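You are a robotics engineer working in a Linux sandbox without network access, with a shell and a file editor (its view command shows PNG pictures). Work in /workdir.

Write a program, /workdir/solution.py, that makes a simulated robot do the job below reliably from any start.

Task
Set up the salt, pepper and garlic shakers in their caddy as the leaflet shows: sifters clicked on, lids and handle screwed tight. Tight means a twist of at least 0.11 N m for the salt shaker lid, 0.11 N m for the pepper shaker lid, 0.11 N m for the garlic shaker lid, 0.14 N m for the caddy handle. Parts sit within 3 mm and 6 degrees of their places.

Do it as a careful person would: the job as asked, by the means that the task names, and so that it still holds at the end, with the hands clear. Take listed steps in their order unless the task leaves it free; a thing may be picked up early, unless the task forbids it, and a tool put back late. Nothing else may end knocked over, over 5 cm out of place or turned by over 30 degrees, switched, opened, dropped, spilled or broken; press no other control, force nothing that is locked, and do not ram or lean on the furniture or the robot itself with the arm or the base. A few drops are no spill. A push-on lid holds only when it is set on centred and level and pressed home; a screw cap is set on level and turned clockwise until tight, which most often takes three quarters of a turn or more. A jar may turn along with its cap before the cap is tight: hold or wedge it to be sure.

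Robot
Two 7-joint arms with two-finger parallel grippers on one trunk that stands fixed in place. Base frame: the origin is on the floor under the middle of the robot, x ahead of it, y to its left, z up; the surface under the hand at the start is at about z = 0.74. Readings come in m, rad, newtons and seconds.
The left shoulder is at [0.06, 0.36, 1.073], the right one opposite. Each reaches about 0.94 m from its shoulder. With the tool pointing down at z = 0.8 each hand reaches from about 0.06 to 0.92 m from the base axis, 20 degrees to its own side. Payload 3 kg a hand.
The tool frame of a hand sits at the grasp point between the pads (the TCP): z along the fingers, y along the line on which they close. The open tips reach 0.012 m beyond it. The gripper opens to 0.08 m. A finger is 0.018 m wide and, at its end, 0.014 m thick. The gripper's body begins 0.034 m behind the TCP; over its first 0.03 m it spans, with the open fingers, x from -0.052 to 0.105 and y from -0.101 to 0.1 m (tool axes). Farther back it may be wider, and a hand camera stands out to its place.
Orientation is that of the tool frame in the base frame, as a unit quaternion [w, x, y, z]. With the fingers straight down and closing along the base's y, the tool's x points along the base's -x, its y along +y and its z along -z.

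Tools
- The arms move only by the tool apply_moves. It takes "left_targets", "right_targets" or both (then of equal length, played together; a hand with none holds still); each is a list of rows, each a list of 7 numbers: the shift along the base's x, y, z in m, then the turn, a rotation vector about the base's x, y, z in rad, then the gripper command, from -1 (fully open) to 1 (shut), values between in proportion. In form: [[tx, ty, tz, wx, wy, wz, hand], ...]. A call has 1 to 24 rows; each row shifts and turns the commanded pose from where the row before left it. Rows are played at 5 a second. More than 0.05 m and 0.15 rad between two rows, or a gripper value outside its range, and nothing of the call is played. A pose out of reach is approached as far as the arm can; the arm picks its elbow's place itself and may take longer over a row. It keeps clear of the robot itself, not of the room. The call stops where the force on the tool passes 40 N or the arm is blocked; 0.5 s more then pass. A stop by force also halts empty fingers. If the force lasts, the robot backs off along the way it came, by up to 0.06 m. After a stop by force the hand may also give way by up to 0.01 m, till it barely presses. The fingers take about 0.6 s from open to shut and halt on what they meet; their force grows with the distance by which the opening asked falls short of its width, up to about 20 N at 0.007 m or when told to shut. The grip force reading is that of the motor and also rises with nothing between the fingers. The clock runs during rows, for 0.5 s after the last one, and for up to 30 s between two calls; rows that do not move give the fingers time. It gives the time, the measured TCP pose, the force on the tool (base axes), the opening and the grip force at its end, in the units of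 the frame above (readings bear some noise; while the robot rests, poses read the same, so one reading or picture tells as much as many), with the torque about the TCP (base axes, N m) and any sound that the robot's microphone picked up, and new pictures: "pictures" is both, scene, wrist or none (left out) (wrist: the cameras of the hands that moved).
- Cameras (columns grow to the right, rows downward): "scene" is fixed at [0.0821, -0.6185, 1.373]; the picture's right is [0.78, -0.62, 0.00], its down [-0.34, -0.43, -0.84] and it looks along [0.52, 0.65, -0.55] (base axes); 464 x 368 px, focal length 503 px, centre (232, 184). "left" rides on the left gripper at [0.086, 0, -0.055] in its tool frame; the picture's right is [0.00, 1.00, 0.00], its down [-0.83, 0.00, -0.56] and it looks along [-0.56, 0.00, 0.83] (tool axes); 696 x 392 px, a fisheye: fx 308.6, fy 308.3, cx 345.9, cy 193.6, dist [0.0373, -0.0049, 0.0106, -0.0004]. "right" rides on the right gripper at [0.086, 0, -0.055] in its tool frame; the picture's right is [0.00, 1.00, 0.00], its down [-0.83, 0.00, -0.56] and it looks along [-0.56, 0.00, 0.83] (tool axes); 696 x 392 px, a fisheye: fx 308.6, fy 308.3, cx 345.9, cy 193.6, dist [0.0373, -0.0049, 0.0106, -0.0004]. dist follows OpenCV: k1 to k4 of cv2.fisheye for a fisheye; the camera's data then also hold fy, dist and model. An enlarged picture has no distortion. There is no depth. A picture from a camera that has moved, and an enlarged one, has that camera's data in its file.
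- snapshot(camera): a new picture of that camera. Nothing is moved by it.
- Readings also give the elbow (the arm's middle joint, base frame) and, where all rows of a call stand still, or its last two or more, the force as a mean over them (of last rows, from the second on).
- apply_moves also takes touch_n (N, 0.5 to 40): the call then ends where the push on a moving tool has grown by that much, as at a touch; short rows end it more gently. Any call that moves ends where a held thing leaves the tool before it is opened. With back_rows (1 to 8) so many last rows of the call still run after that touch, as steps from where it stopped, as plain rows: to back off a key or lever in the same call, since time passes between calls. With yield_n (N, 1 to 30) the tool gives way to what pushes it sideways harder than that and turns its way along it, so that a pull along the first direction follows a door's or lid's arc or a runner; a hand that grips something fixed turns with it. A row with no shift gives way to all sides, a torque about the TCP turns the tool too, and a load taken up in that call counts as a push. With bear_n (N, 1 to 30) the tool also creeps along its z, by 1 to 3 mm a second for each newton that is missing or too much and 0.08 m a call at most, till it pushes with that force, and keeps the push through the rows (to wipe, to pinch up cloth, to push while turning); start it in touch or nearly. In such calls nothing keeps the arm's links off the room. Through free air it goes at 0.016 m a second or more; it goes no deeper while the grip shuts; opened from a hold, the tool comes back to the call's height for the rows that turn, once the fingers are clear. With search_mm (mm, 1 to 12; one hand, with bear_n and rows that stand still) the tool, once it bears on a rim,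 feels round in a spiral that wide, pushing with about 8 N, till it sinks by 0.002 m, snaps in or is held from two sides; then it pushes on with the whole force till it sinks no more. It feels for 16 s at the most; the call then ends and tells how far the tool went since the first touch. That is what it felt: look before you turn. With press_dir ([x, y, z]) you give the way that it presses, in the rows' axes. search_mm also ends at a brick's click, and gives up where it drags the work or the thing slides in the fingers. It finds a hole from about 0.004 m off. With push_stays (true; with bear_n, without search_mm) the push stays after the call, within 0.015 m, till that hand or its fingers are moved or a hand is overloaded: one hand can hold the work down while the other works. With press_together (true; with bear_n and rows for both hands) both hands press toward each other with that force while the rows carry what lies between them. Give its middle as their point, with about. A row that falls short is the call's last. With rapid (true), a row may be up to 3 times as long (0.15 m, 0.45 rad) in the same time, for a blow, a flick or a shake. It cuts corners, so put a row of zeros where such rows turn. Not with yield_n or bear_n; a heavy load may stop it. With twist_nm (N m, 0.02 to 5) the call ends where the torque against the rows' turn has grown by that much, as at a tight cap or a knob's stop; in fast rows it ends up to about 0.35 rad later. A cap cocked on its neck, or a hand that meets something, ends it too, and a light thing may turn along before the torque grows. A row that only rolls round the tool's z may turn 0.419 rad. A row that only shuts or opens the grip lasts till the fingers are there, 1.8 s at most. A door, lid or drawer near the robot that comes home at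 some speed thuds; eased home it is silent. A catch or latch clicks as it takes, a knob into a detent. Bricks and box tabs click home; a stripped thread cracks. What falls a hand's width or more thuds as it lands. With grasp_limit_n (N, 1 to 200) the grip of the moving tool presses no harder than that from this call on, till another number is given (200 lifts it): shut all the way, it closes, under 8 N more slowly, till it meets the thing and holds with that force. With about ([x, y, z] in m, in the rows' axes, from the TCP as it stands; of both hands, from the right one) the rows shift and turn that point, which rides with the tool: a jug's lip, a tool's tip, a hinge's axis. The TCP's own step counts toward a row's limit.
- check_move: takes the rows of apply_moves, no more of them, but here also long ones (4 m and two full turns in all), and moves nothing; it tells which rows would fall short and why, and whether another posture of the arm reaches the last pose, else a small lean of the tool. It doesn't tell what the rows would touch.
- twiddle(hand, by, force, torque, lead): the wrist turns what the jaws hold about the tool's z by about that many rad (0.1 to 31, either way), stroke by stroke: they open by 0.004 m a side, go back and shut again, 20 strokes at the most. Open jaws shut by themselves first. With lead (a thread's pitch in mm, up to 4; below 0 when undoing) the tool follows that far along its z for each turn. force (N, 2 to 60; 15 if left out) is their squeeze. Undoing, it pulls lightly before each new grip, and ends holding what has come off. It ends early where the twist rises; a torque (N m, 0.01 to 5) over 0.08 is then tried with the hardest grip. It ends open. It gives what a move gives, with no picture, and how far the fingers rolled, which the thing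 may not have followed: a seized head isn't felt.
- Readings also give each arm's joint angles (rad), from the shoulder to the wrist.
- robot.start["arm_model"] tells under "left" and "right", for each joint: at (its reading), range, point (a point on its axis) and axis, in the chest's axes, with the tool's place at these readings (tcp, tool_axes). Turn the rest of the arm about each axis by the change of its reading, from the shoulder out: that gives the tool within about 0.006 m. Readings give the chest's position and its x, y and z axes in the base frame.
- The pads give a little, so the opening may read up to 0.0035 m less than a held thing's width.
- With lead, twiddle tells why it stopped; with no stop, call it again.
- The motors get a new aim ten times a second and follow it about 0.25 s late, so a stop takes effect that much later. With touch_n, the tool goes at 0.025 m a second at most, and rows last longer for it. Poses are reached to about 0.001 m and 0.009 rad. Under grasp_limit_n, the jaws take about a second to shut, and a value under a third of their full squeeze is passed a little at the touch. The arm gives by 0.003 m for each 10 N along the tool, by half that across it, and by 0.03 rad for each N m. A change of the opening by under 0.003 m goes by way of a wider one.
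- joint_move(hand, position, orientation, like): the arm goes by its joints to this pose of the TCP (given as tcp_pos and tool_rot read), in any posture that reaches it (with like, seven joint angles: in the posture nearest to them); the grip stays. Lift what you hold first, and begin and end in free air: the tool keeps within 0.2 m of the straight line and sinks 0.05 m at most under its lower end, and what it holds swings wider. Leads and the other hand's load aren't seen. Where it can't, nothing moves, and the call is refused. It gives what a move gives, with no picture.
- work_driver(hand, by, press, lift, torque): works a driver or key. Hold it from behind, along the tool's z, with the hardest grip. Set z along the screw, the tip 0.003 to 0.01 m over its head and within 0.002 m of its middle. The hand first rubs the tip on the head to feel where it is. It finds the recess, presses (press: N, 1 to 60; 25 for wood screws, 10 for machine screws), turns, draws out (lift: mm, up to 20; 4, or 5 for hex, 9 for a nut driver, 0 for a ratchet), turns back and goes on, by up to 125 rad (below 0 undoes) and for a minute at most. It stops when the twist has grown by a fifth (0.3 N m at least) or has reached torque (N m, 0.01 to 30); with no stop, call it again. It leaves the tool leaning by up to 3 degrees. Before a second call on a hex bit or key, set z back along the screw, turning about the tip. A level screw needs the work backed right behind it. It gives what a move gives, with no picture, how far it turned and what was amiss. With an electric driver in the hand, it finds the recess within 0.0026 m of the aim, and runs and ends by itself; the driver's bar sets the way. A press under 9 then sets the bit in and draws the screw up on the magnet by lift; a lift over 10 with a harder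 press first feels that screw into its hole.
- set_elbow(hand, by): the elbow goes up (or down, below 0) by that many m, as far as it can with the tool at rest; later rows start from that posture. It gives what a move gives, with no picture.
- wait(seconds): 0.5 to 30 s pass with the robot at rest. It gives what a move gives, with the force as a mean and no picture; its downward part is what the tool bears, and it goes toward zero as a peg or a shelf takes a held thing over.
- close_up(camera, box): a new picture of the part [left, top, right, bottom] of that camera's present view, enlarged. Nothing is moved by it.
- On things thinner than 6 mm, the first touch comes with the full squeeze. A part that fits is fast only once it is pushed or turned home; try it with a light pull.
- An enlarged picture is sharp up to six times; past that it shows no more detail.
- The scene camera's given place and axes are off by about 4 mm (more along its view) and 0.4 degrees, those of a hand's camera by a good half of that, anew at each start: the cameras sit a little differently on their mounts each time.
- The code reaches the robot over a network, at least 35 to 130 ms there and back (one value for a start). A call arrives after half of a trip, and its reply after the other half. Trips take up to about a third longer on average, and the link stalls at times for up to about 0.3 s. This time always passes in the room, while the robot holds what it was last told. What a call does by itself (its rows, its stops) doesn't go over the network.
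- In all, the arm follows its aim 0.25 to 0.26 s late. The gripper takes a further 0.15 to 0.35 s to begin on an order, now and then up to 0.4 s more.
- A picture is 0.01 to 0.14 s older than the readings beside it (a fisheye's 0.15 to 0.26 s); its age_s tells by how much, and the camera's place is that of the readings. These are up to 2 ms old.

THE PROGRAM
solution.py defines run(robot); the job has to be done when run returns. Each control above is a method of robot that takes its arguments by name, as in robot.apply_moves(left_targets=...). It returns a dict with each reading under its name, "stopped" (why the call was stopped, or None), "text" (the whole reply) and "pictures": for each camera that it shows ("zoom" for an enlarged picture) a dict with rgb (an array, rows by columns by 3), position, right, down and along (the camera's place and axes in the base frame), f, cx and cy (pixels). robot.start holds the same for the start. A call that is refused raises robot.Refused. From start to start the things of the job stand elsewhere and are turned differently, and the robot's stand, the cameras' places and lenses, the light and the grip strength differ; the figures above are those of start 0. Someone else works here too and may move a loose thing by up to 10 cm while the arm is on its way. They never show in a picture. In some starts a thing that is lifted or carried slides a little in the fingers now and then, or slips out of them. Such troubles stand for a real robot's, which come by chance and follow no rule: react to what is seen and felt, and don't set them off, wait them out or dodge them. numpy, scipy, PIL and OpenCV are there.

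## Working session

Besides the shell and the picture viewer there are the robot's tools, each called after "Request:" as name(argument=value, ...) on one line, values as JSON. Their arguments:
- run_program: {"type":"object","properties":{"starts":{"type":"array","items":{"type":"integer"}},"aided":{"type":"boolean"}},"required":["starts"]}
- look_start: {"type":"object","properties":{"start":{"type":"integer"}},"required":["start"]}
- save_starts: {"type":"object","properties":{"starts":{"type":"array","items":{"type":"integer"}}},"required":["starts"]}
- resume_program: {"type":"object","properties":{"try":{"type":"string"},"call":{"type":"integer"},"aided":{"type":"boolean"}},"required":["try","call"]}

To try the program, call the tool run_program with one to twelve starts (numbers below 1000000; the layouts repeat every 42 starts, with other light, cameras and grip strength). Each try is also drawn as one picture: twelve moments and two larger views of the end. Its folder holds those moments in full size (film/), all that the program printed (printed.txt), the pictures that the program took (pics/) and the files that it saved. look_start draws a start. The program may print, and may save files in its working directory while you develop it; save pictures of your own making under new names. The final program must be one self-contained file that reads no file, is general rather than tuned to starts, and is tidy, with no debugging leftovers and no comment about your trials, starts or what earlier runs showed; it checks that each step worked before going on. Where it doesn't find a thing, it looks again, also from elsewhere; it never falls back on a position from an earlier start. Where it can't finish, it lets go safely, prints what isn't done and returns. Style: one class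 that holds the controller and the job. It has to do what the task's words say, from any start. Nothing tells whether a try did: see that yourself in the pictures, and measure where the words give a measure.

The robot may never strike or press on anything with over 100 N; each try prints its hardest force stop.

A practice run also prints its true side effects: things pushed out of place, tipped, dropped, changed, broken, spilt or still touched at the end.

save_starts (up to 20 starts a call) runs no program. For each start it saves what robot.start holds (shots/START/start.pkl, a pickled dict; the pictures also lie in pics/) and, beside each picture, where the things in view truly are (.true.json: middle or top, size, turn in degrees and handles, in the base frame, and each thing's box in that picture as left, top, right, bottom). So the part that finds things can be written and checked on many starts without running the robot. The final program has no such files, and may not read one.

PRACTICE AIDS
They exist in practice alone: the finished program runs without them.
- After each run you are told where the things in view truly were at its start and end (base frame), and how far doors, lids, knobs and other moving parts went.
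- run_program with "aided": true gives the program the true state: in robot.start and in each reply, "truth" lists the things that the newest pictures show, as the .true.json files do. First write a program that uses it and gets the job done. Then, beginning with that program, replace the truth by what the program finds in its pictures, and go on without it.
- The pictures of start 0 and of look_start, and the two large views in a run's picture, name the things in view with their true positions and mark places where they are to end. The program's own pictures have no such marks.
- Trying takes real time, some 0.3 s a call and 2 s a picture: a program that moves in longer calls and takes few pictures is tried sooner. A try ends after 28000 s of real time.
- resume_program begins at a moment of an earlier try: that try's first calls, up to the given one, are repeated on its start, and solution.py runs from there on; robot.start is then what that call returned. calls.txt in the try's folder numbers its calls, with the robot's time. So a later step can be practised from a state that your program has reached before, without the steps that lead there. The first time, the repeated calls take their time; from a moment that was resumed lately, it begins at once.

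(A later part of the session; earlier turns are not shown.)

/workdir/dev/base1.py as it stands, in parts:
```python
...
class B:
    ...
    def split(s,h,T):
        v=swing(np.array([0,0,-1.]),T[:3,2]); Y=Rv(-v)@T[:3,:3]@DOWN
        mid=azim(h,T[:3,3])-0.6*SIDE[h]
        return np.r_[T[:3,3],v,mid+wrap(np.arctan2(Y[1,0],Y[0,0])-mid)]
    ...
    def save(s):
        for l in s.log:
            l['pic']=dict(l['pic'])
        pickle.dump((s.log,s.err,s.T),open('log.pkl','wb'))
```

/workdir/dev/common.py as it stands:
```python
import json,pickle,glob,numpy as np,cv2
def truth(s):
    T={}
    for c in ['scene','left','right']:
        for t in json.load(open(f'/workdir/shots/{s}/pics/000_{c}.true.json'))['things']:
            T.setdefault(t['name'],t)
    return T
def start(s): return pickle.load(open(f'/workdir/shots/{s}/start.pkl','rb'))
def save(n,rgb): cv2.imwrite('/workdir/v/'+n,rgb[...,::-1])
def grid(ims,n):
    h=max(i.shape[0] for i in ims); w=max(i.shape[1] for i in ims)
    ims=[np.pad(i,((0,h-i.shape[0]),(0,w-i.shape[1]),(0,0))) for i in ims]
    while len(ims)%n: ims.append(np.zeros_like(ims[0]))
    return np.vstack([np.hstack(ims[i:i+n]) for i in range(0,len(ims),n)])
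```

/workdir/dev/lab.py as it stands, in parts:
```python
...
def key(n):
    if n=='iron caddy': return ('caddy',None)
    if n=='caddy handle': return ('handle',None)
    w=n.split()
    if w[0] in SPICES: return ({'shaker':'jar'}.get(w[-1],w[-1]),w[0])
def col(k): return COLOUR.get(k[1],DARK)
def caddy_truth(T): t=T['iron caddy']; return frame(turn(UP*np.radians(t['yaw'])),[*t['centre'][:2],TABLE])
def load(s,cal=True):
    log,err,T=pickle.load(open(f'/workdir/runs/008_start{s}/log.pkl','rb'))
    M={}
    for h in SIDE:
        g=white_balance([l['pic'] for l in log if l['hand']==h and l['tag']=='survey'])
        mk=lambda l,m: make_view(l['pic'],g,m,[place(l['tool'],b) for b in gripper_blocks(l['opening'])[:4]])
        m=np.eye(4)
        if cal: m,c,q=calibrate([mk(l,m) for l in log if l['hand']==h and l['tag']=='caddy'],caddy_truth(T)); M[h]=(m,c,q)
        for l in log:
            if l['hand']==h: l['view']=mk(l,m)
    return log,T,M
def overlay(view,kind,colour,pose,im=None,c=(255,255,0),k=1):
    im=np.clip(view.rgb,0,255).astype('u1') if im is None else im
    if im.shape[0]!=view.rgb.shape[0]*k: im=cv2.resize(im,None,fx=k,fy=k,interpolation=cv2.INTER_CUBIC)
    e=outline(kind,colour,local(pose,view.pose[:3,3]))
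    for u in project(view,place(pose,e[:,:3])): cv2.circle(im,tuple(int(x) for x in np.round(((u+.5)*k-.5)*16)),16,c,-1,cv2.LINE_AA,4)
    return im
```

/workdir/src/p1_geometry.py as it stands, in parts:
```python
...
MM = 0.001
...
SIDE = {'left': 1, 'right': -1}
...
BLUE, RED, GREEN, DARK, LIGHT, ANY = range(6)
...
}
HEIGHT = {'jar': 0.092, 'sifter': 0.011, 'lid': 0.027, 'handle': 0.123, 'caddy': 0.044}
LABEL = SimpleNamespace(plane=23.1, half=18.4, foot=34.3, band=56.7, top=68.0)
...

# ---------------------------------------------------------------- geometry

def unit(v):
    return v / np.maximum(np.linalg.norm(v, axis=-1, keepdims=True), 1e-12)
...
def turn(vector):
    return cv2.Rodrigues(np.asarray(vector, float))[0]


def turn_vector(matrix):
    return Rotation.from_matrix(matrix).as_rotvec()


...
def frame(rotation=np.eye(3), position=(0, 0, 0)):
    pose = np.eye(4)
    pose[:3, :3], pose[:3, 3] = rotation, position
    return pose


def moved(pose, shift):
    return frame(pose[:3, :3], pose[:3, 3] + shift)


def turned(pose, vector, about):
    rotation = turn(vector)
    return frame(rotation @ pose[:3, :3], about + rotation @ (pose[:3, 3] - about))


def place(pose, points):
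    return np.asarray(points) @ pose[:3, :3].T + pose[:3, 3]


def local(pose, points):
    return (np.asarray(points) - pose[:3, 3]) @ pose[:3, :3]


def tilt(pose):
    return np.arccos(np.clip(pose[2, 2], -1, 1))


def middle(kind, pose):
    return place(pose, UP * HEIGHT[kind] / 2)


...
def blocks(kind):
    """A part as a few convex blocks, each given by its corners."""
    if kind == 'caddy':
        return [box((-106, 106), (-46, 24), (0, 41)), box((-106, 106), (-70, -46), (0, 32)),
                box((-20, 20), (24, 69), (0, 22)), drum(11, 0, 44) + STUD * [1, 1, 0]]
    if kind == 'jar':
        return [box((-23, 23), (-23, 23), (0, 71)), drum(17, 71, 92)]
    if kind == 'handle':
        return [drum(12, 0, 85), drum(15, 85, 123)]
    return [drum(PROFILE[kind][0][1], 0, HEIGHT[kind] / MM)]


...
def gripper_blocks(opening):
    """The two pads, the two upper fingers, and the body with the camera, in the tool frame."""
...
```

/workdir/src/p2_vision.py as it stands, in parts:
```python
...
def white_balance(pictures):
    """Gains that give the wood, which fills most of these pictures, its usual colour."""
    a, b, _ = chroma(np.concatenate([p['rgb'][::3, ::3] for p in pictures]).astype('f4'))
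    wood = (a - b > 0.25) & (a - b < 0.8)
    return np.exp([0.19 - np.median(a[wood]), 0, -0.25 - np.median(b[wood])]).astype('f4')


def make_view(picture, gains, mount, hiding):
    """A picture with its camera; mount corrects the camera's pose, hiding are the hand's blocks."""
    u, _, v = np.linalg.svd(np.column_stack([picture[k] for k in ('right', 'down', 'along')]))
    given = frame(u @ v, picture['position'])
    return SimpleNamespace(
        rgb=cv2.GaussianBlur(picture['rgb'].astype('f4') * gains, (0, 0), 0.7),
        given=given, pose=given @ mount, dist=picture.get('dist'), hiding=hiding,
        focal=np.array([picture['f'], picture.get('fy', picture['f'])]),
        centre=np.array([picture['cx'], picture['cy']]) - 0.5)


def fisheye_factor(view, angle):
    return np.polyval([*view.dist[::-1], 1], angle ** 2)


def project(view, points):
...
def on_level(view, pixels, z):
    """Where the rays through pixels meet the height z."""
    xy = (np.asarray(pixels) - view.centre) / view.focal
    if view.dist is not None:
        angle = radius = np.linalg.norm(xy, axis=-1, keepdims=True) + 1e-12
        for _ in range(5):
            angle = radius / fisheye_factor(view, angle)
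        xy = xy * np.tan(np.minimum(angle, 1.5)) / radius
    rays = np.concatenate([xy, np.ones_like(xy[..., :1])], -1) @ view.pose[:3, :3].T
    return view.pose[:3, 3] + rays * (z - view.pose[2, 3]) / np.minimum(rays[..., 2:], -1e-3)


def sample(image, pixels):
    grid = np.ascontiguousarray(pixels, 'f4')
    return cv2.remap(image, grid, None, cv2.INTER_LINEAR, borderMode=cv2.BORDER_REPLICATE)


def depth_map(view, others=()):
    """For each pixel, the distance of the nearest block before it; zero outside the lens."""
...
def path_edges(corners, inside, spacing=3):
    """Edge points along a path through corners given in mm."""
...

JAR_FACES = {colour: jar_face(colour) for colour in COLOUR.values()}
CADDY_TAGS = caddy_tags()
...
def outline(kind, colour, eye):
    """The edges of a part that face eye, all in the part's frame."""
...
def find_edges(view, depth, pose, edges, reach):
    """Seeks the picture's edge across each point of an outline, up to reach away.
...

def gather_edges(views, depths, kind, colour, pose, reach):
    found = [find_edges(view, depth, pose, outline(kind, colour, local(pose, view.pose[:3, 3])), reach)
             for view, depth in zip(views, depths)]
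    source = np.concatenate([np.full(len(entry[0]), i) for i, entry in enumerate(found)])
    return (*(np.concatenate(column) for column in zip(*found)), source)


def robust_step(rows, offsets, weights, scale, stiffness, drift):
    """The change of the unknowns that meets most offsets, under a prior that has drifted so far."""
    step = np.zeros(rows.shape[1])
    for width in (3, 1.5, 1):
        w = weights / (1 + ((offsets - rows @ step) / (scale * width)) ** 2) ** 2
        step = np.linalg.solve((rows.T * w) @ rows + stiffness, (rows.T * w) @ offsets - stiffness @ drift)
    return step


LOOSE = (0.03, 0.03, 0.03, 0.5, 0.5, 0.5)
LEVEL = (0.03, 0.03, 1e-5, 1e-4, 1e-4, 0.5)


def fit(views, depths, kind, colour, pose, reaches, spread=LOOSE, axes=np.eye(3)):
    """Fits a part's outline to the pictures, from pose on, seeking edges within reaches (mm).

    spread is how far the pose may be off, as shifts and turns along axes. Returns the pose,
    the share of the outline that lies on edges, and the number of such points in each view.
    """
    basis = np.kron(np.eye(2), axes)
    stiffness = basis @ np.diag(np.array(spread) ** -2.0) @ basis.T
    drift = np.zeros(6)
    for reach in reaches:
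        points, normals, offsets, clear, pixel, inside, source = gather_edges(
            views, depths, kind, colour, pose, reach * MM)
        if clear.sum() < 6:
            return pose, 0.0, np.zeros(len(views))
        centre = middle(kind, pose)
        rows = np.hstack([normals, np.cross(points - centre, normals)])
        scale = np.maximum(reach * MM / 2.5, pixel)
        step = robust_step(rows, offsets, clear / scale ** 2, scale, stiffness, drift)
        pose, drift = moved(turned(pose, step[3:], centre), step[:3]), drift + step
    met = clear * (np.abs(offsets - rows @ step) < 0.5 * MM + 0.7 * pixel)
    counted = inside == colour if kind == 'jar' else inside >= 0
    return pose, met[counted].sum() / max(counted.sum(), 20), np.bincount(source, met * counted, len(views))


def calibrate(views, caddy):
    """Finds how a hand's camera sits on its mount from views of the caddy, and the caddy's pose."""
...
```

```bash
cd /workdir/src; python3 - <<'E'
s=open('p2_vision.py').read()
a=s.index('def make_view'); b=s.index('def fisheye_factor')
s=s[:a]+'''def make_view(picture, gains, camera, hiding=()):
    """A picture with its camera's pose and the blocks of the hand that hide parts of it."""
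    return SimpleNamespace(
        rgb=cv2.GaussianBlur(picture['rgb'].astype('f4') * gains, (0, 0), 0.7),
        pose=camera, eye=camera[:3, 3], dist=picture.get('dist'), hiding=hiding,
        focal=np.array([picture['f'], picture.get('fy', picture['f'])]),
        centre=np.array([picture['cx'], picture['cy']]) - 0.5)


'''+s[b:]
s=s.replace('view.pose[:3, 3]','view.eye').replace('view.pose[2, 3]','view.eye[2]')
a=s.index('def gather_edges')
s=s[:a]+'''def robust_step(rows, offsets, weights, scale, stiffness, drift):
    """The change of pose that meets most offsets, under a prior from which it has drifted so far."""
    step = np.zeros(6)
    for width in (3, 1.5, 1):
        w = weights / (1 + ((offsets - rows @ step) / (scale * width)) ** 2) ** 2
        step = np.linalg.solve((rows.T * w) @ rows + stiffness, (rows.T * w) @ offsets - stiffness @ drift)
    return step


LOOSE = (0.03, 0.03, 0.03, 0.5, 0.5, 0.5)
LEVEL = (0.03, 0.03, 0.002, 1e-3, 1e-3, 0.5)


def fit(looks, kind, colour, pose, reaches, spread=LOOSE, axes=np.eye(3)):
    """Fits an outline to looks, pairs of a view and its depth map, seeking edges within reaches (mm).

    spread is how far the pose may be off, as shifts and turns along axes. Returns the pose,
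    the share of the outline in view that lies on edges, and the number of such points.
    """
    basis = np.kron(np.eye(2), axes)
    stiffness = basis @ np.diag(np.array(spread) ** -2.0) @ basis.T
    drift = np.zeros(6)
    for reach in reaches:
        found = [find_edges(view, depth, pose, outline(kind, colour, local(pose, view.eye)), reach * MM)
                 for view, depth in looks]
        points, normals, offsets, clear, pixel, inside = map(np.concatenate, zip(*found))
        if clear.sum() < 6:
            return pose, 0.0, 0.0
        centre = middle(kind, pose)
        rows = np.hstack([normals, np.cross(points - centre, normals)])
        scale = np.maximum(reach * MM / 2.5, pixel)
        step = robust_step(rows, offsets, clear / scale ** 2, scale, stiffness, drift)
        pose, drift = moved(turned(pose, step[3:], centre), step[:3]), drift + step
    met = clear * (np.abs(offsets - rows @ step) < 0.25 * MM + 0.6 * pixel)
    counted = inside == colour if kind == 'jar' else inside >= 0
    return pose, met[counted].sum() / max(counted.sum(), 20), met[counted].sum()

'''
s=s.replace('''JAR_FACES =''','''def pad_edges():
    """The straight edges of the open fingers' dark pads."""
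    lines = np.array([[(9, 41.8, PAD.tip), (9, 49.5, PAD.tip)], [(9, PAD.back, 8.5), (9, PAD.back, -5.5)],
                      [(8, PAD.root, -6.7), (-8, PAD.root, -6.7)], [(-9, 48.5, PAD.top), (-9, 40.5, PAD.top)]])
    return np.vstack([path_edges(line, DARK, 0.8) for line in [*lines, *lines[:, ::-1] * [1, -1, 1]]])


PAD_EDGES = pad_edges()
JAR_FACES =''')
s=s.replace('''    if kind == 'caddy':
        if unit''','''    if kind == 'pads':
        rows.append(PAD_EDGES)
    elif kind == 'caddy':
        if unit''')
open('p2_vision.py','w').write(s)
s=open('p1_geometry.py').read()
s=s.replace("'caddy': 0.044}","'caddy': 0.044, 'pads': 0}")
s=s.replace('''

# ---------------------------------------------------------------- geometry''','''PAD = SimpleNamespace(tip=9.3, back=50.0, root=48.8, top=-6.7)
# The hand camera's nominal pose in the tool frame.
MOUNT = np.array([[0, -0.82698, -0.56223, 0.0857], [1, 0, 0, 0], [0, -0.56223, 0.82698, -0.0542], [0, 0, 0, 1]])


# ---------------------------------------------------------------- geometry''')
open('p1_geometry.py','w').write(s)
E
cd ../dev; cat > t8.py <<'E'
from lab import *
np.set_printoptions(precision=2)
import lab
from scipy.optimize import least_squares
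V=[]
for s in range(44):
    d=start(s)
    for h in SIDE:
        v=make_view(d['pictures'][h],np.float32(1),MOUNT); V.append((v,depth_map(v)))
SP=[.002]*3+[.004]*3
for it in range(4):
    X=[];O=[];Q=[]
    for lk in V:
        P,q,n=fit([lk],'pads',None,np.eye(4),(5,4,3,2,1,.7,.5,.5),SP); X.append(np.r_[P[:3,3],turn_vector(P[:3,:3])]*1e3); Q.append(q)
        e=find_edges(*lk,P,lab.PAD_EDGES,.6e-3); O.append(np.where(e[3]>.5,e[2],np.nan)*1e3)
    X=np.array(X);Q=np.array(Q); ok=Q>.6; print('q',np.sort(Q)[[0,2,5,20,44]],'mean',X[ok].mean(0),'sd',X[ok].std(0))
    o=np.nanmedian(np.array(O)[ok],0); 
    # edge points in the mean pose
    m=X[ok].mean(0)/1e3; Pm=frame(turn(m[3:]),m[:3]); e=find_edges(*V[0],Pm,lab.PAD_EDGES,1e-3); tgt=e[0]+e[1]*o[:,None]/1e3; N=e[1]
    def res(x):
        PAD.tip,PAD.back,PAD.root,PAD.top=x; return ((pad_edges()[:,:3]-tgt)*N).sum(1)*1e3
    r=least_squares(res,[PAD.tip,PAD.back,PAD.root,PAD.top],diff_step=1e-4); res(r.x); lab.PAD_EDGES=pad_edges(); print(r.x,'rms',np.std(r.fun).round(3))
print(r.fun)
E
python3 t8.py
```

```text
q [0.13 0.2  0.21 0.25 0.29] mean [nan nan nan nan nan nan] sd [nan nan nan nan nan nan]/workdir/dev/t8.py:16: RuntimeWarning: Mean of empty slice.
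  X=np.array(X);Q=np.array(Q); ok=Q>.6; print('q',np.sort(Q)[[0,2,5,20,44]],'mean',X[ok].mean(0),'sd',X[ok].std(0))
numpy/_core/_methods.py:136: RuntimeWarning: invalid value encountered in divide
  ret = um.true_divide(
numpy/_core/_methods.py:222: RuntimeWarning: Degrees of freedom <= 0 for slice
  ret = _var(a, axis=axis, dtype=dtype, out=out, ddof=ddof,
numpy/_core/_methods.py:180: RuntimeWarning: invalid value encountered in divide
  arrmean = um.true_divide(arrmean, div, out=arrmean,
numpy/_core/_methods.py:211: RuntimeWarning: invalid value encountered in divide
  ret = um.true_divide(
numpy/lib/_nanfunctions_impl.py:1214: RuntimeWarning: Mean of empty slice
  return np.nanmean(a, axis, out=out, keepdims=keepdims)
/workdir/dev/t8.py:19: RuntimeWarning: Mean of empty slice.
  m=X[ok].mean(0)/1e3; Pm=frame(turn(m[3:]),m[:3]); e=find_edges(*V[0],Pm,lab.PAD_EDGES,1e-3); tgt=e[0]+e[1]*o[:,None]/1e3; N=e[1]
/workdir/src/p2_vision.py:82: RuntimeWarning: invalid value encountered in cast
  pixels = np.clip(project(view, points), 0, np.array(depth.shape[::-1]) - 1).astype(int)
Traceback (most recent call last):
  File "/workdir/dev/t8.py", line 19, in <module>
    m=X[ok].mean(0)/1e3; Pm=frame(turn(m[3:]),m[:3]); e=find_edges(*V[0],Pm,lab.PAD_EDGES,1e-3); tgt=e[0]+e[1]*o[:,None]/1e3; N=e[1]
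                                                        ~~~~~~~~~~^^^^^^^^^^^^^^^^^^^^^^^^^^^^^
  File "/workdir/src/p2_vision.py", line 197, in find_edges
    keep = shows(view, depth, points)
  File "/workdir/src/p2_vision.py", line 83, in shows
    return depth[pixels[..., 1], pixels[..., 0]] > np.linalg.norm(points - view.eye, axis=-1)
           ~~~~~^^^^^^^^^^^^^^^^^^^^^^^^^^^^^^^^
IndexError: index -9223372036854775808 is out of bounds for axis 0 with size 392
```

```bash
cd /workdir/src; sed -i 's/for line in \[\*lines, \*lines\[:, ::-1\] \* \[1, -1, 1\]\]/for line in [*lines[:, ::-1], *lines * [1, -1, 1]]/' p2_vision.py; cd ../dev; python3 t8.py 2>&1 | tail -20
```

```text
q [0.32 0.81 0.83 0.84 0.87] mean [-1.03 -0.37  2.22 -0.42  1.03  0.19] sd [1.77 1.37 2.22 1.95 0.32 1.3 ]
[10.01 49.32 46.65 -4.71] rms 0.221
q [0.53 0.88 0.89 0.92 0.96] mean [-0.04 -0.37  0.13 -0.65  0.01  0.41] sd [1.79 1.37 2.19 2.03 0.64 1.5 ]
[10.08 49.3  46.43 -4.6 ] rms 0.255
q [0.52 0.87 0.88 0.91 0.95] mean [ 0.04 -0.37 -0.05 -0.64  0.3   0.42] sd [1.79 1.37 2.18 2.04 0.64 1.47]
[10.07 49.3  46.42 -4.61] rms 0.249
q [0.53 0.87 0.88 0.91 0.95] mean [ 0.04 -0.37 -0.05 -0.64  0.34  0.42] sd [1.79 1.37 2.18 2.04 0.64 1.47]
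[10.07 49.3  46.42 -4.61] rms 0.251
[ 0.05  0.    0.01  0.02  0.03  0.04  0.05  0.06  0.06  0.06  0.3   0.31  0.31  0.3   0.31  0.31  0.31  0.31  0.3   0.32  0.32  0.34  0.33  0.34  0.34  0.35  0.37  0.37  0.39  0.8   0.36  0.2   0.16
  0.16  0.16  0.17  0.17  0.17  0.17  0.17  0.17  0.17  0.17  0.17  0.17  0.17  0.17  0.18  0.18  0.04  0.01 -0.   -0.01 -0.02 -0.03 -0.05 -0.06 -0.07 -0.07 -0.07  0.01 -0.   -0.01 -0.02 -0.04 -0.05
 -0.06 -0.07 -0.08 -0.07 -0.27 -0.28 -0.29 -0.3  -0.3  -0.31 -0.32 -0.33 -0.33 -0.33 -0.33 -0.34 -0.34 -0.35 -0.35 -0.36 -0.36 -0.36 -0.32 -0.32 -0.33 -0.32 -0.32 -0.33 -0.33 -0.32 -0.31 -0.3  -0.3
 -0.31 -0.31 -0.31 -0.3  -0.31 -0.32 -0.27  0.04  0.41  0.51 -0.02 -0.01 -0.    0.01  0.02  0.03  0.03  0.05  0.06  0.08  0.09]
```

```bash
cd /workdir/dev; sed -i 's/PAD = .*/PAD = SimpleNamespace(tip=10.07, back=49.3, root=46.42, top=-4.61)/' ../src/p1_geometry.py; cat > t9.py <<'E'
from lab import *
np.set_printoptions(precision=2)
for f in ['006_start0','007_start24','007_start66']:
    L=pickle.load(open(f'../runs/{f}/log.pkl','rb'))
    if isinstance(L,tuple): L=L[0]
    P=[l[2] for l in L]
    print(f,len(P),sum('dist' in p for p in P))
    for a in P:
        for b in P:
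            if 'dist' in a and 'dist' not in b and np.abs(a['position']-b['position']).max()<5e-4 and np.abs(a['right']-b['right']).max()<5e-3:
                va=make_view(a,np.float32(1),np.eye(4)); vb=make_view(b,np.float32(1),np.eye(4))
                g=np.stack(np.meshgrid(np.arange(696),np.arange(696)),-1); X=np.concatenate([(g-vb.centre)/vb.focal,np.ones((696,696,1))],-1)
                w=sample(va.rgb,project(va,X)).mean(2); z=cv2.GaussianBlur(vb.rgb.mean(2),(0,0),0.8*b['f']/308)
                M=np.eye(2,3,dtype='f4'); cc,M=cv2.findTransformECC(z,w,M,cv2.MOTION_AFFINE)
                print('   f',b['f'],'cc %.3f'%cc,'shift fisheye px',(M@[348,348,1]-348)*308.6/b['f'],'scale %.4f %.4f'%(M[0,0],M[1,1]))
ims=[]
for s in (0,19):
    d=start(s); v=make_view(d['pictures']['right'],np.float32(1),MOUNT); P,q,n=fit([(v,depth_map(v))],'pads',None,np.eye(4),(5,4,3,2,1,.7,.5,.5),[.002]*3+[.004]*3)
    im=overlay(v,'pads',None,P,k=5); ims+=[im[262*5:362*5,165*5:255*5],im[262*5:362*5,440*5:530*5]]
save('a.png',grid(ims,4))
E
python3 t9.py
```

```text
006_start0 20 4
   f 644.0 cc 0.987 shift fisheye px [ 0.01 -0.27] scale 0.9982 0.9989
   f 644.0 cc 0.983 shift fisheye px [ 0.36 -1.29] scale 1.0008 1.0026
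   f 644.0 cc 0.988 shift fisheye px [-0.44  0.18] scale 1.0004 1.0003
   f 644.0 cc 0.985 shift fisheye px [-0.71 -0.01] scale 1.0020 1.0015
007_start24 12 0
007_start66 12 0
```

View /workdir/v/a.png

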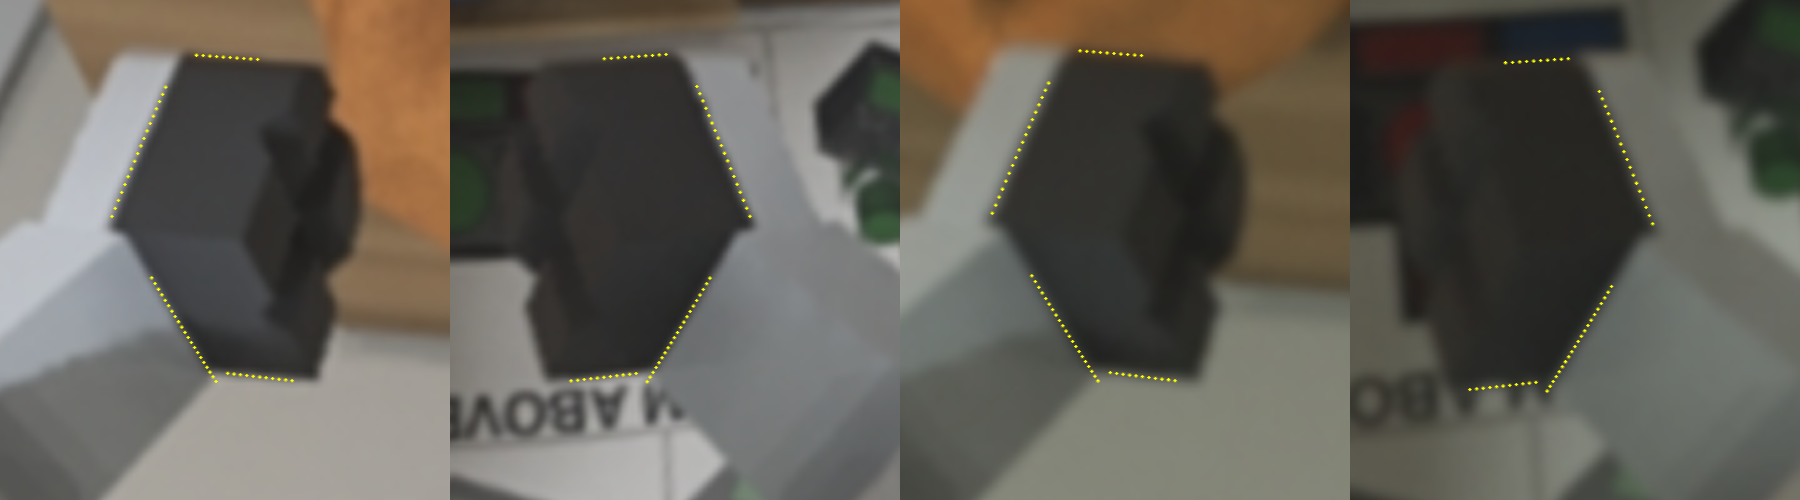

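```bash
cd /workdir/dev; sed -i 's/\[(8, PAD.root, -6.7), (-8, PAD.root, -6.7)\], \[(-9, 48.5, PAD.top), (-9, 40.5, PAD.top)\]/[(8, PAD.root, -4.6), (-8, PAD.root, -4.6)], [(-9, 47.5, PAD.top), (-9, 40.5, PAD.top)]/; s/\[(9, PAD.back, 8.5), (9, PAD.back, -5.5)\]/[(9, PAD.back, 9), (9, PAD.back, -4)]/' ../src/p2_vision.py; python3 t8.py | head -8 | tail -2
python3 - <<'E'
s=open('lab.py').read()
a=s.index('def load'); b=s.index('def overlay')
s=s[:a]+'''def load(s,cal=True):
    log,err,T=pickle.load(open(f'/workdir/runs/008_start{s}/log.pkl','rb'))
    M={}
    for h in SIDE:
        P=[l['pic'] for l in log if l['hand']==h and l['tag']=='survey']; g=white_balance(P)
        V=[make_view(p,g,MOUNT) for p in P]
        X,q,n=fit([(v,depth_map(v)) for v in V],'pads',None,np.eye(4),(5,4,3,2,1,.7,.5,.5),[.002]*3+[.002]*3)
        M[h]=(np.linalg.inv(X)@MOUNT,q,X)
        for l in log:
            if l['hand']==h: l['view']=make_view(l['pic'],g,l['tool']@M[h][0],[place(l['tool'],b) for b in gripper_blocks(l['opening'])[:5]])
    return log,T,M
def lk(v,others=()): return [(v,depth_map(v,others))]
'''+s[b:]
open('lab.py','w').write(s)
E
cat > t3.py <<'E'
from lab import *
np.set_printoptions(precision=1)
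R={}
for s in S:
    log,T,M=load(s); C=caddy_truth(T)
    print(s,[(round(m[1],2),m[2][:3,3]*1e3,turn_vector(m[2][:3,:3])*1e3) for m in M.values()])
    for l in log:
        k=key(l['tag']) if l['tag']!='caddy' else ('caddy',None)
        if not k or k[0] not in('lid','sifter','caddy'): continue
        t=T['iron caddy' if k[0]=='caddy' else l['tag']]
        if t['tilt']>2: continue
        P0=C if k[0]=='caddy' else frame(np.eye(3),np.array(t['centre'])-UP*HEIGHT[k[0]]/2)
        P,q,cnt=fit(lk(l['view']),k[0],col(k),P0,(5,3,2,1,1,.6),LEVEL if k[0]=='caddy' else LOOSE)
        if q>0: R.setdefault(k,[]).append([*(middle(k[0],P)-t['centre'])*1e3,np.degrees(tilt(P)),q*10,np.linalg.norm(middle(k[0],P)-l['view'].eye)*1e3-np.linalg.norm(t['centre']-l['view'].eye)*1e3])
for k,v in R.items(): print(k,len(v),'mean',np.mean(v,0),'sd',np.std(v,0),'minq',np.min(v,0)[4].round(1))
E
python3 t3.py | sed 's/np.float64//g; s/array//g'
```

```text
q [0.33 0.53 0.63 0.67 0.69] mean [ 0.36 -0.26 -0.02  0.47  0.41 -0.37] sd [1.75 1.3  1.94 4.5  0.92 2.84]
[ 9.18 50.31 48.48 -5.2 ] rms 0.177
0 [((0.68), ([ 0.7,  1.2, -2. ]), ([-0.8, -0.1,  0.5])), ((0.67), ([-0.8, -0.8, -1.1]), ([ 0.4,  0.1, -0.2]))]
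2 [((0.69), ([-0. , -2.6, -1.8]), ([-1.1, -0. ,  0.8])), ((0.66), ([-0. , -0.2, -1.8]), ([-1.3, -0.1,  0.9]))]
10 [((0.67), ([-1.6,  0.3, -1.6]), ([-1.3, -0. ,  0.7])), ((0.68), ([ 1.6, -0.8, -3.1]), ([ 1.7,  0.2, -1.2]))]
11 [((0.64), ([-0.7,  0.5, -4.1]), ([-2.2,  0.1,  1.1])), ((0.66), ([ 1. , -0.5, -2.1]), ([ 1.4, -0.1, -1. ]))]
16 [((0.72), ([ 2.5, -0.9, -1.4]), ([ 1. , -0.1, -0.7])), ((0.65), ([ 0.2,  2. , -0.9]), ([-1. , -0.1,  0.4]))]
19 [((0.68), ([-2.6,  0.8, -3.5]), ([-0.9,  0. ,  0.3])), ((0.66), ([ 0.3, -1.4, -2.1]), ([-2.4, -0.2,  1.5]))]
23 [((0.67), ([-0.2,  0.8, -2. ]), ([-2.2, -0.1,  1.4])), ((0.53), ([ 1.9, -1.2, -1.1]), ([ 1.6,  0.4, -1.1]))]
25 [((0.65), ([ 1.4, -1.1, -2.8]), ([-3.6, -0.1,  2.1])), ((0.67), ([-0.3,  0.9, -3.4]), ([ 2.4, -0. , -1.4]))]
30 [((0.68), ([ 4. ,  1.8, -6.4]), ([-1.9,  0.1,  0.7])), ((0.53), ([ 2.5,  0.1, -0.7]), ([ 0.1,  0.4, -0.1]))]
34 [((0.65), ([-0.4,  0. , -4.6]), ([-2.8, -0.1,  1.5])), ((0.68), ([ 4.6,  2.2, -7.4]), ([ 1.9,  0. , -1.4]))]
35 [((0.66), ([ 3.4,  1.4, -4.3]), ([ 0.4, -0.2, -0.4])), ((0.67), ([-1.5, -2.3, -2.4]), ([ 0.1, -0.3, -0.2]))]
41 [((0.67), ([ 0.8, -0.4, -6.1]), ([-1.7,  0. ,  0.7])), ((0.65), ([ 0.2,  1.2, -0.2]), ([ 1.1,  0.2, -0.9]))]
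('caddy', None) 88 mean [-0.  -0.1 -3.4  0.   9.7  3. ] sd [1.1 1.1 0.5 0.  0.6 0.8] minq 7.2
('lid', 'garlic') 24 mean [ 0.8  0.4 -3.5  1.6  7.7  3.5] sd [0.7 0.8 0.5 1.1 0.8 0.7] minq 5.6
('sifter', 'pepper') 20 mean [ 1.7  0.4 -4.4  1.1  9.1  4.8] sd [1.7 1.  2.6 2.5 0.6 3. ] minq 6.8
('sifter', 'garlic') 24 mean [ 1.   0.4 -3.9  0.7  8.2  3.9] sd [0.7 0.8 0.7 0.5 0.5 0.9] minq 7.3
('lid', 'salt') 22 mean [ 1.4  0.3 -4.1  2.2  6.5  4.4] sd [1.4 1.6 1.8 4.  1.  2.4] minq 3.8
('lid', 'pepper') 20 mean [ 1.   0.5 -3.3  2.1  9.   3.4] sd [1.2 0.9 0.6 2.  0.5 1.1] minq 7.6
('sifter', 'salt') 20 mean [ 1.8 -0.1 -4.9  2.1  7.4  5.3] sd [2.4 2.2 3.5 4.2 0.8 4.4] minq 5.2
```

```bash
cd /workdir/dev; cat > t8.py <<'E'
from lab import *
import lab
np.set_printoptions(precision=2)
V=[]
for s in range(44):
    d=start(s)
    for h in SIDE:
        v=make_view(d['pictures'][h],np.float32(1),MOUNT); V.append((v,depth_map(v)))
# lines by their ends; each end may move along one axis
L=np.array([[(9,49.5,9.5),(9,41.5,9.5)],[(9,50,-4.5),(9,50,8.5)],[(-8,48.5,-5),(8,48.5,-5)],[(-9,40.5,-5),(-9,47.5,-5)]],float); AX=[2,1,1,2]
def edges(L): return [path_edges(l,DARK,0.8) for l in [*L,*L[:,::-1]*[1,-1,1]]]
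for it in range(5):
    E=edges(L); lab.PAD_EDGES=np.vstack(E); X=[];O=[];Q=[]
    for k in V:
        P,q,n=fit([k],'pads',None,np.eye(4),(5,4,3,2,1,.7,.5,.5),[.002]*3+[.003]*3); X.append(np.r_[P[:3,3],turn_vector(P[:3,:3])]*1e3); Q.append(q)
        e=find_edges(*k,P,lab.PAD_EDGES,1.2e-3); O.append(np.where(e[3]>.5,e[2],np.nan)*1e3)
    X=np.array(X);Q=np.array(Q); ok=Q>np.percentile(Q,8); print('q',np.sort(Q)[[0,2,5,20,44]],'mean',X[ok].mean(0),'sd',X[ok].std(0))
    o=np.nanmedian(np.array(O)[ok],0); m=X[ok].mean(0)/1e3; m[[1,3,5]]=0; Pm=frame(turn(m[3:]),m[:3])
    e=find_edges(*V[0],Pm,lab.PAD_EDGES,1e-3); tgt=e[0]+e[1]*o[:,None]/1e3; N=e[1]; idx=np.split(np.arange(len(o)),np.cumsum([len(x) for x in E])[:-1])
    for j in range(4):
        i=np.r_[idx[j],idx[j+4]]; P=lab.PAD_EDGES[i,:3]; d=((tgt[i]-P)*N[i]).sum(1)*1e3; sg=np.where((P[:,1]<0)&(AX[j]==1),-1,1)
        Pp=P*1e3; Pp[:,1]=abs(Pp[:,1]); t=(Pp-L[j,0])@(L[j,1]-L[j,0])/np.sum((L[j,1]-L[j,0])**2)
        A=np.c_[1-t,t]*(N[i,AX[j]]*sg)[:,None]; x=np.linalg.lstsq(A,d,rcond=None)[0]; L[j,:,AX[j]]+=x
        if it==4: print(j,'rms',np.std(A@x-d).round(3),o[idx[j]].round(2),o[idx[j+4]].round(2))
print(L.round(2).tolist())
E
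python3 t8.py
```

```text
q [0.35 0.7  0.78 0.83 0.9 ] mean [-0.56 -0.28  0.44 -0.12  0.42  0.02] sd [1.76 1.34 2.2  1.69 0.17 1.1 ]
q [0.44 0.87 0.91 0.94 0.98] mean [-0.08 -0.34  0.1  -0.5  -0.05  0.3 ] sd [1.82 1.41 2.1  1.94 0.29 1.39]
q [0.44 0.87 0.91 0.94 0.98] mean [-0.05 -0.3   0.06 -0.53 -0.    0.32] sd [1.82 1.43 2.2  1.93 0.29 1.37]
q [0.44 0.87 0.9  0.94 0.98] mean [ 0.02 -0.33 -0.07 -0.52  0.01  0.31] sd [1.81 1.42 2.12 1.94 0.29 1.38]
q [0.46 0.87 0.91 0.94 0.98] mean [-0.03 -0.3   0.07 -0.53  0.01  0.32] sd [1.82 1.43 2.2  1.93 0.29 1.37]
0 rms 0.012 [-0.04  0.01  0.   -0.01 -0.   -0.    0.   -0.01 -0.01 -0.    0.  ] [-0.    0.   -0.    0.    0.01  0.01  0.01  0.01  0.02  0.02  0.  ]
1 rms 0.007 [-0.02 -0.01 -0.   -0.   -0.    0.01  0.02  0.01  0.01  0.01 -0.    0.    0.01  0.   -0.   -0.01 -0.  ] [-0.   -0.   -0.    0.   -0.    0.    0.01  0.01  0.01  0.01  0.01  0.   -0.   -0.    0.01  0.   -0.  ]
2 rms 0.008 [ 0.01  0.01  0.01  0.01  0.01  0.    0.01  0.    0.01 -0.    0.    0.01  0.    0.   -0.   -0.01 -0.01 -0.01 -0.01  0.   -0.  ] [-0.    0.    0.    0.01  0.    0.    0.    0.    0.01  0.01  0.01  0.01  0.   -0.   -0.01 -0.02 -0.02 -0.01 -0.02 -0.02 -0.01]
3 rms 0.005 [-0.   -0.01  0.    0.    0.   -0.    0.01  0.01  0.  ] [ 0.   -0.01 -0.01 -0.   -0.   -0.01 -0.    0.    0.01]
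[[[9.0, 49.5, 10.19], [9.0, 41.5, 10.02]], [[9.0, 49.36, -4.5], [9.0, 49.24, 8.5]], [[-8.0, 48.16, -5.0], [8.0, 48.17, -5.0]], [[-9.0, 40.5, -4.46], [-9.0, 47.5, -4.67]]]
```

```bash
cd /workdir/src; python3 - <<'E'
s=open('p2_vision.py').read()
a=s.index('def pad_edges'); b=s.index('JAR_FACES =')
s=s[:a]+'''PAD_EDGES = np.vstack([path_edges(line, DARK, 0.8) for line in [*PAD_LINES, *PAD_LINES[:, ::-1] * [1, -1, 1]]])
'''+s[b:]
open('p2_vision.py','w').write(s)
s=open('p1_geometry.py').read()
a=s.index('PAD = '); b=s.index('# The hand camera')
s=s[:a]+'''# The straight edges of an open finger's dark pad, in the tool frame.
PAD_LINES = np.array([[(9, 49.5, 10.19), (9, 41.5, 10.02)], [(9, 49.36, -4.5), (9, 49.24, 8.5)],
                      [(-8, 48.16, -5), (8, 48.17, -5)], [(-9, 40.5, -4.46), (-9, 47.5, -4.67)]])
'''+s[b:]
open('p1_geometry.py','w').write(s)
E
cd ../dev; python3 t3.py | sed 's/np.float64//g; s/array//g'
```

```text
0 [((0.94), ([0.7, 1.2, 0.2]), ([-1.9, -0.3,  1.2])), ((0.9), ([-0.8, -0.8,  1.1]), ([ 1. ,  0. , -0.8]))]
2 [((0.96), ([-0. , -2.6,  0.4]), ([-0.2, -0.2,  0.2])), ((0.92), ([-0.1, -0.2,  0.4]), ([-1.2, -0.1,  0.9]))]
10 [((0.94), ([-1.6,  0.3,  0.6]), ([-1.7,  0.5,  1.3])), ((0.96), ([ 1.5, -0.8, -0.9]), ([ 2.9, -0.1, -2.2]))]
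11 [((0.92), ([-0.7,  0.5, -2. ]), ([-2.4, -0.3,  0.5])), ((0.93), ([ 1. , -0.5,  0.1]), ([ 2.5, -0.2, -1.8]))]
16 [((0.97), ([ 2.5, -0.9,  0.8]), ([ 2.4, -0. , -1.3])), ((0.92), ([0.1, 2. , 1.4]), ([-2.2,  0.1,  1.1]))]
19 [((0.92), ([-2.6,  0.8, -1.4]), ([-1.3, -0.4,  1. ])), ((0.97), ([ 0.3, -1.5,  0.1]), ([-2.7,  0.1,  2. ]))]
23 [((0.88), ([-0.2,  0.8,  0.2]), ([-3.1, -0.1,  2.1])), ((0.99), ([-0.8, -1.2,  1.1]), ([ 1.9, -0.1, -1.1]))]
25 [((0.94), ([ 1.4, -1.1, -0.6]), ([-3.7,  0. ,  2.4])), ((0.95), ([-0.4,  0.9, -1.3]), ([ 2.9, -0.4, -2.1]))]
30 [((0.9), ([ 4. ,  1.9, -4.4]), ([-2.5, -0.1,  1.3])), ((1.0), ([-0.1,  0.1,  1.5]), ([-0.5,  0.1, -0. ]))]
34 [((0.96), ([-0.4,  0. , -2.5]), ([-3.1, -0.9,  2. ])), ((0.95), ([ 4.6,  2.2, -5.4]), ([ 1.5, -0.1, -1.8]))]
35 [((0.97), ([ 3.4,  1.4, -2.2]), ([-0. , -0.5, -0.5])), ((0.9), ([-1.5, -2.4, -0.2]), ([ 1.7, -0.4, -1.2]))]
41 [((0.91), ([ 0.8, -0.5, -4. ]), ([-1.3, -0.3,  0.4])), ((0.93), ([0.1, 1.3, 2. ]), ([ 1.2,  0.2, -0.8]))]
('caddy', None) 88 mean [ 0.1 -0.2 -1.3  0.   9.7  1.2] sd [0.8 0.9 0.5 0.  0.6 0.6] minq 7.3
('lid', 'garlic') 24 mean [ 0.7  0.3 -1.3  1.8  7.7  1.5] sd [0.5 0.6 0.5 1.2 0.8 0.6] minq 5.4
('sifter', 'pepper') 20 mean [ 1.1  0.2 -1.7  0.6  9.3  2.2] sd [0.8 0.8 0.4 0.3 0.4 0.7] minq 8.4
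('sifter', 'garlic') 24 mean [ 0.9  0.3 -1.7  0.7  8.2  2. ] sd [0.5 0.6 0.6 0.5 0.5 0.7] minq 7.4
('lid', 'salt') 22 mean [ 1.2  0.3 -1.8  2.2  6.4  2.3] sd [1.2 1.1 1.3 4.  1.1 1.8] minq 2.9
('lid', 'pepper') 20 mean [ 0.6  0.3 -1.1  2.3  9.   1.3] sd [0.8 0.5 0.6 2.  0.6 0.8] minq 7.5
('sifter', 'salt') 20 mean [ 1.1  0.1 -2.1  1.5  7.4  2.4] sd [1.7 0.8 2.1 3.3 0.8 2.7] minq 5.2
```

```bash
cd /workdir/dev; cat >> lab.py <<'E'
def show_fit(view,kind,colour,P,reach=1.5e-3,size=450,pad=1.25,others=()):
    im=np.clip(255*(np.clip(view.rgb,0,255)/255)**.8,0,255).astype('u1')
    u=project(view,place(P,np.vstack(blocks(kind)))); c=(u.min(0)+u.max(0))/2; r=(u.max(0)-u.min(0)).max()/2*pad; k=size/2/r
    im=cv2.warpAffine(im,np.float32([[k,0,size/2-k*c[0]],[0,k,size/2-k*c[1]]]),(size,size),flags=cv2.INTER_CUBIC)
    pts,N,o,cl,px,ins=find_edges(view,depth_map(view,others),P,outline(kind,colour,local(P,view.eye)),reach)
    pt=lambda X: tuple(int(x) for x in np.round(((project(view,X)-c)*k+size/2)*16))
    for p,n,d,w in zip(pts,N,o,cl):
        cv2.circle(im,pt(p),20,(255,255,0) if w>.5 else (255,0,255),-1,cv2.LINE_AA,4)
        if w>.5: cv2.line(im,pt(p),pt(p+n*d*3),(0,0,0),1,cv2.LINE_AA,4)
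    return im
E
cat > t10.py <<'E'
from lab import *
R=[]
for s in S:
    log,T,M=load(s)
    for l in log:
        k=key(l['tag'])
        if not k or k[0] not in('lid','sifter'): continue
        t=T[l['tag']]
        if t['tilt']>2: continue
        P0=frame(np.eye(3),np.array(t['centre'])-UP*HEIGHT[k[0]]/2)
        P,q,cnt=fit(lk(l['view']),k[0],col(k),P0,(5,3,2,1,1,.6))
        R.append((k,q,show_fit(l['view'],k[0],col(k),P)))
ims=[]
for k in [('lid','salt'),('sifter','salt'),('lid','garlic'),('lid','pepper')]:
    r=sorted([x for x in R if x[0]==k],key=lambda x:x[1]); ims+=[r[i][2] for i in ((0,1,3,12) if k[1]=='salt' else (0,10))]
save('a.png',grid(ims,4))
E
python3 t10.py
```

```text
(no output)
```

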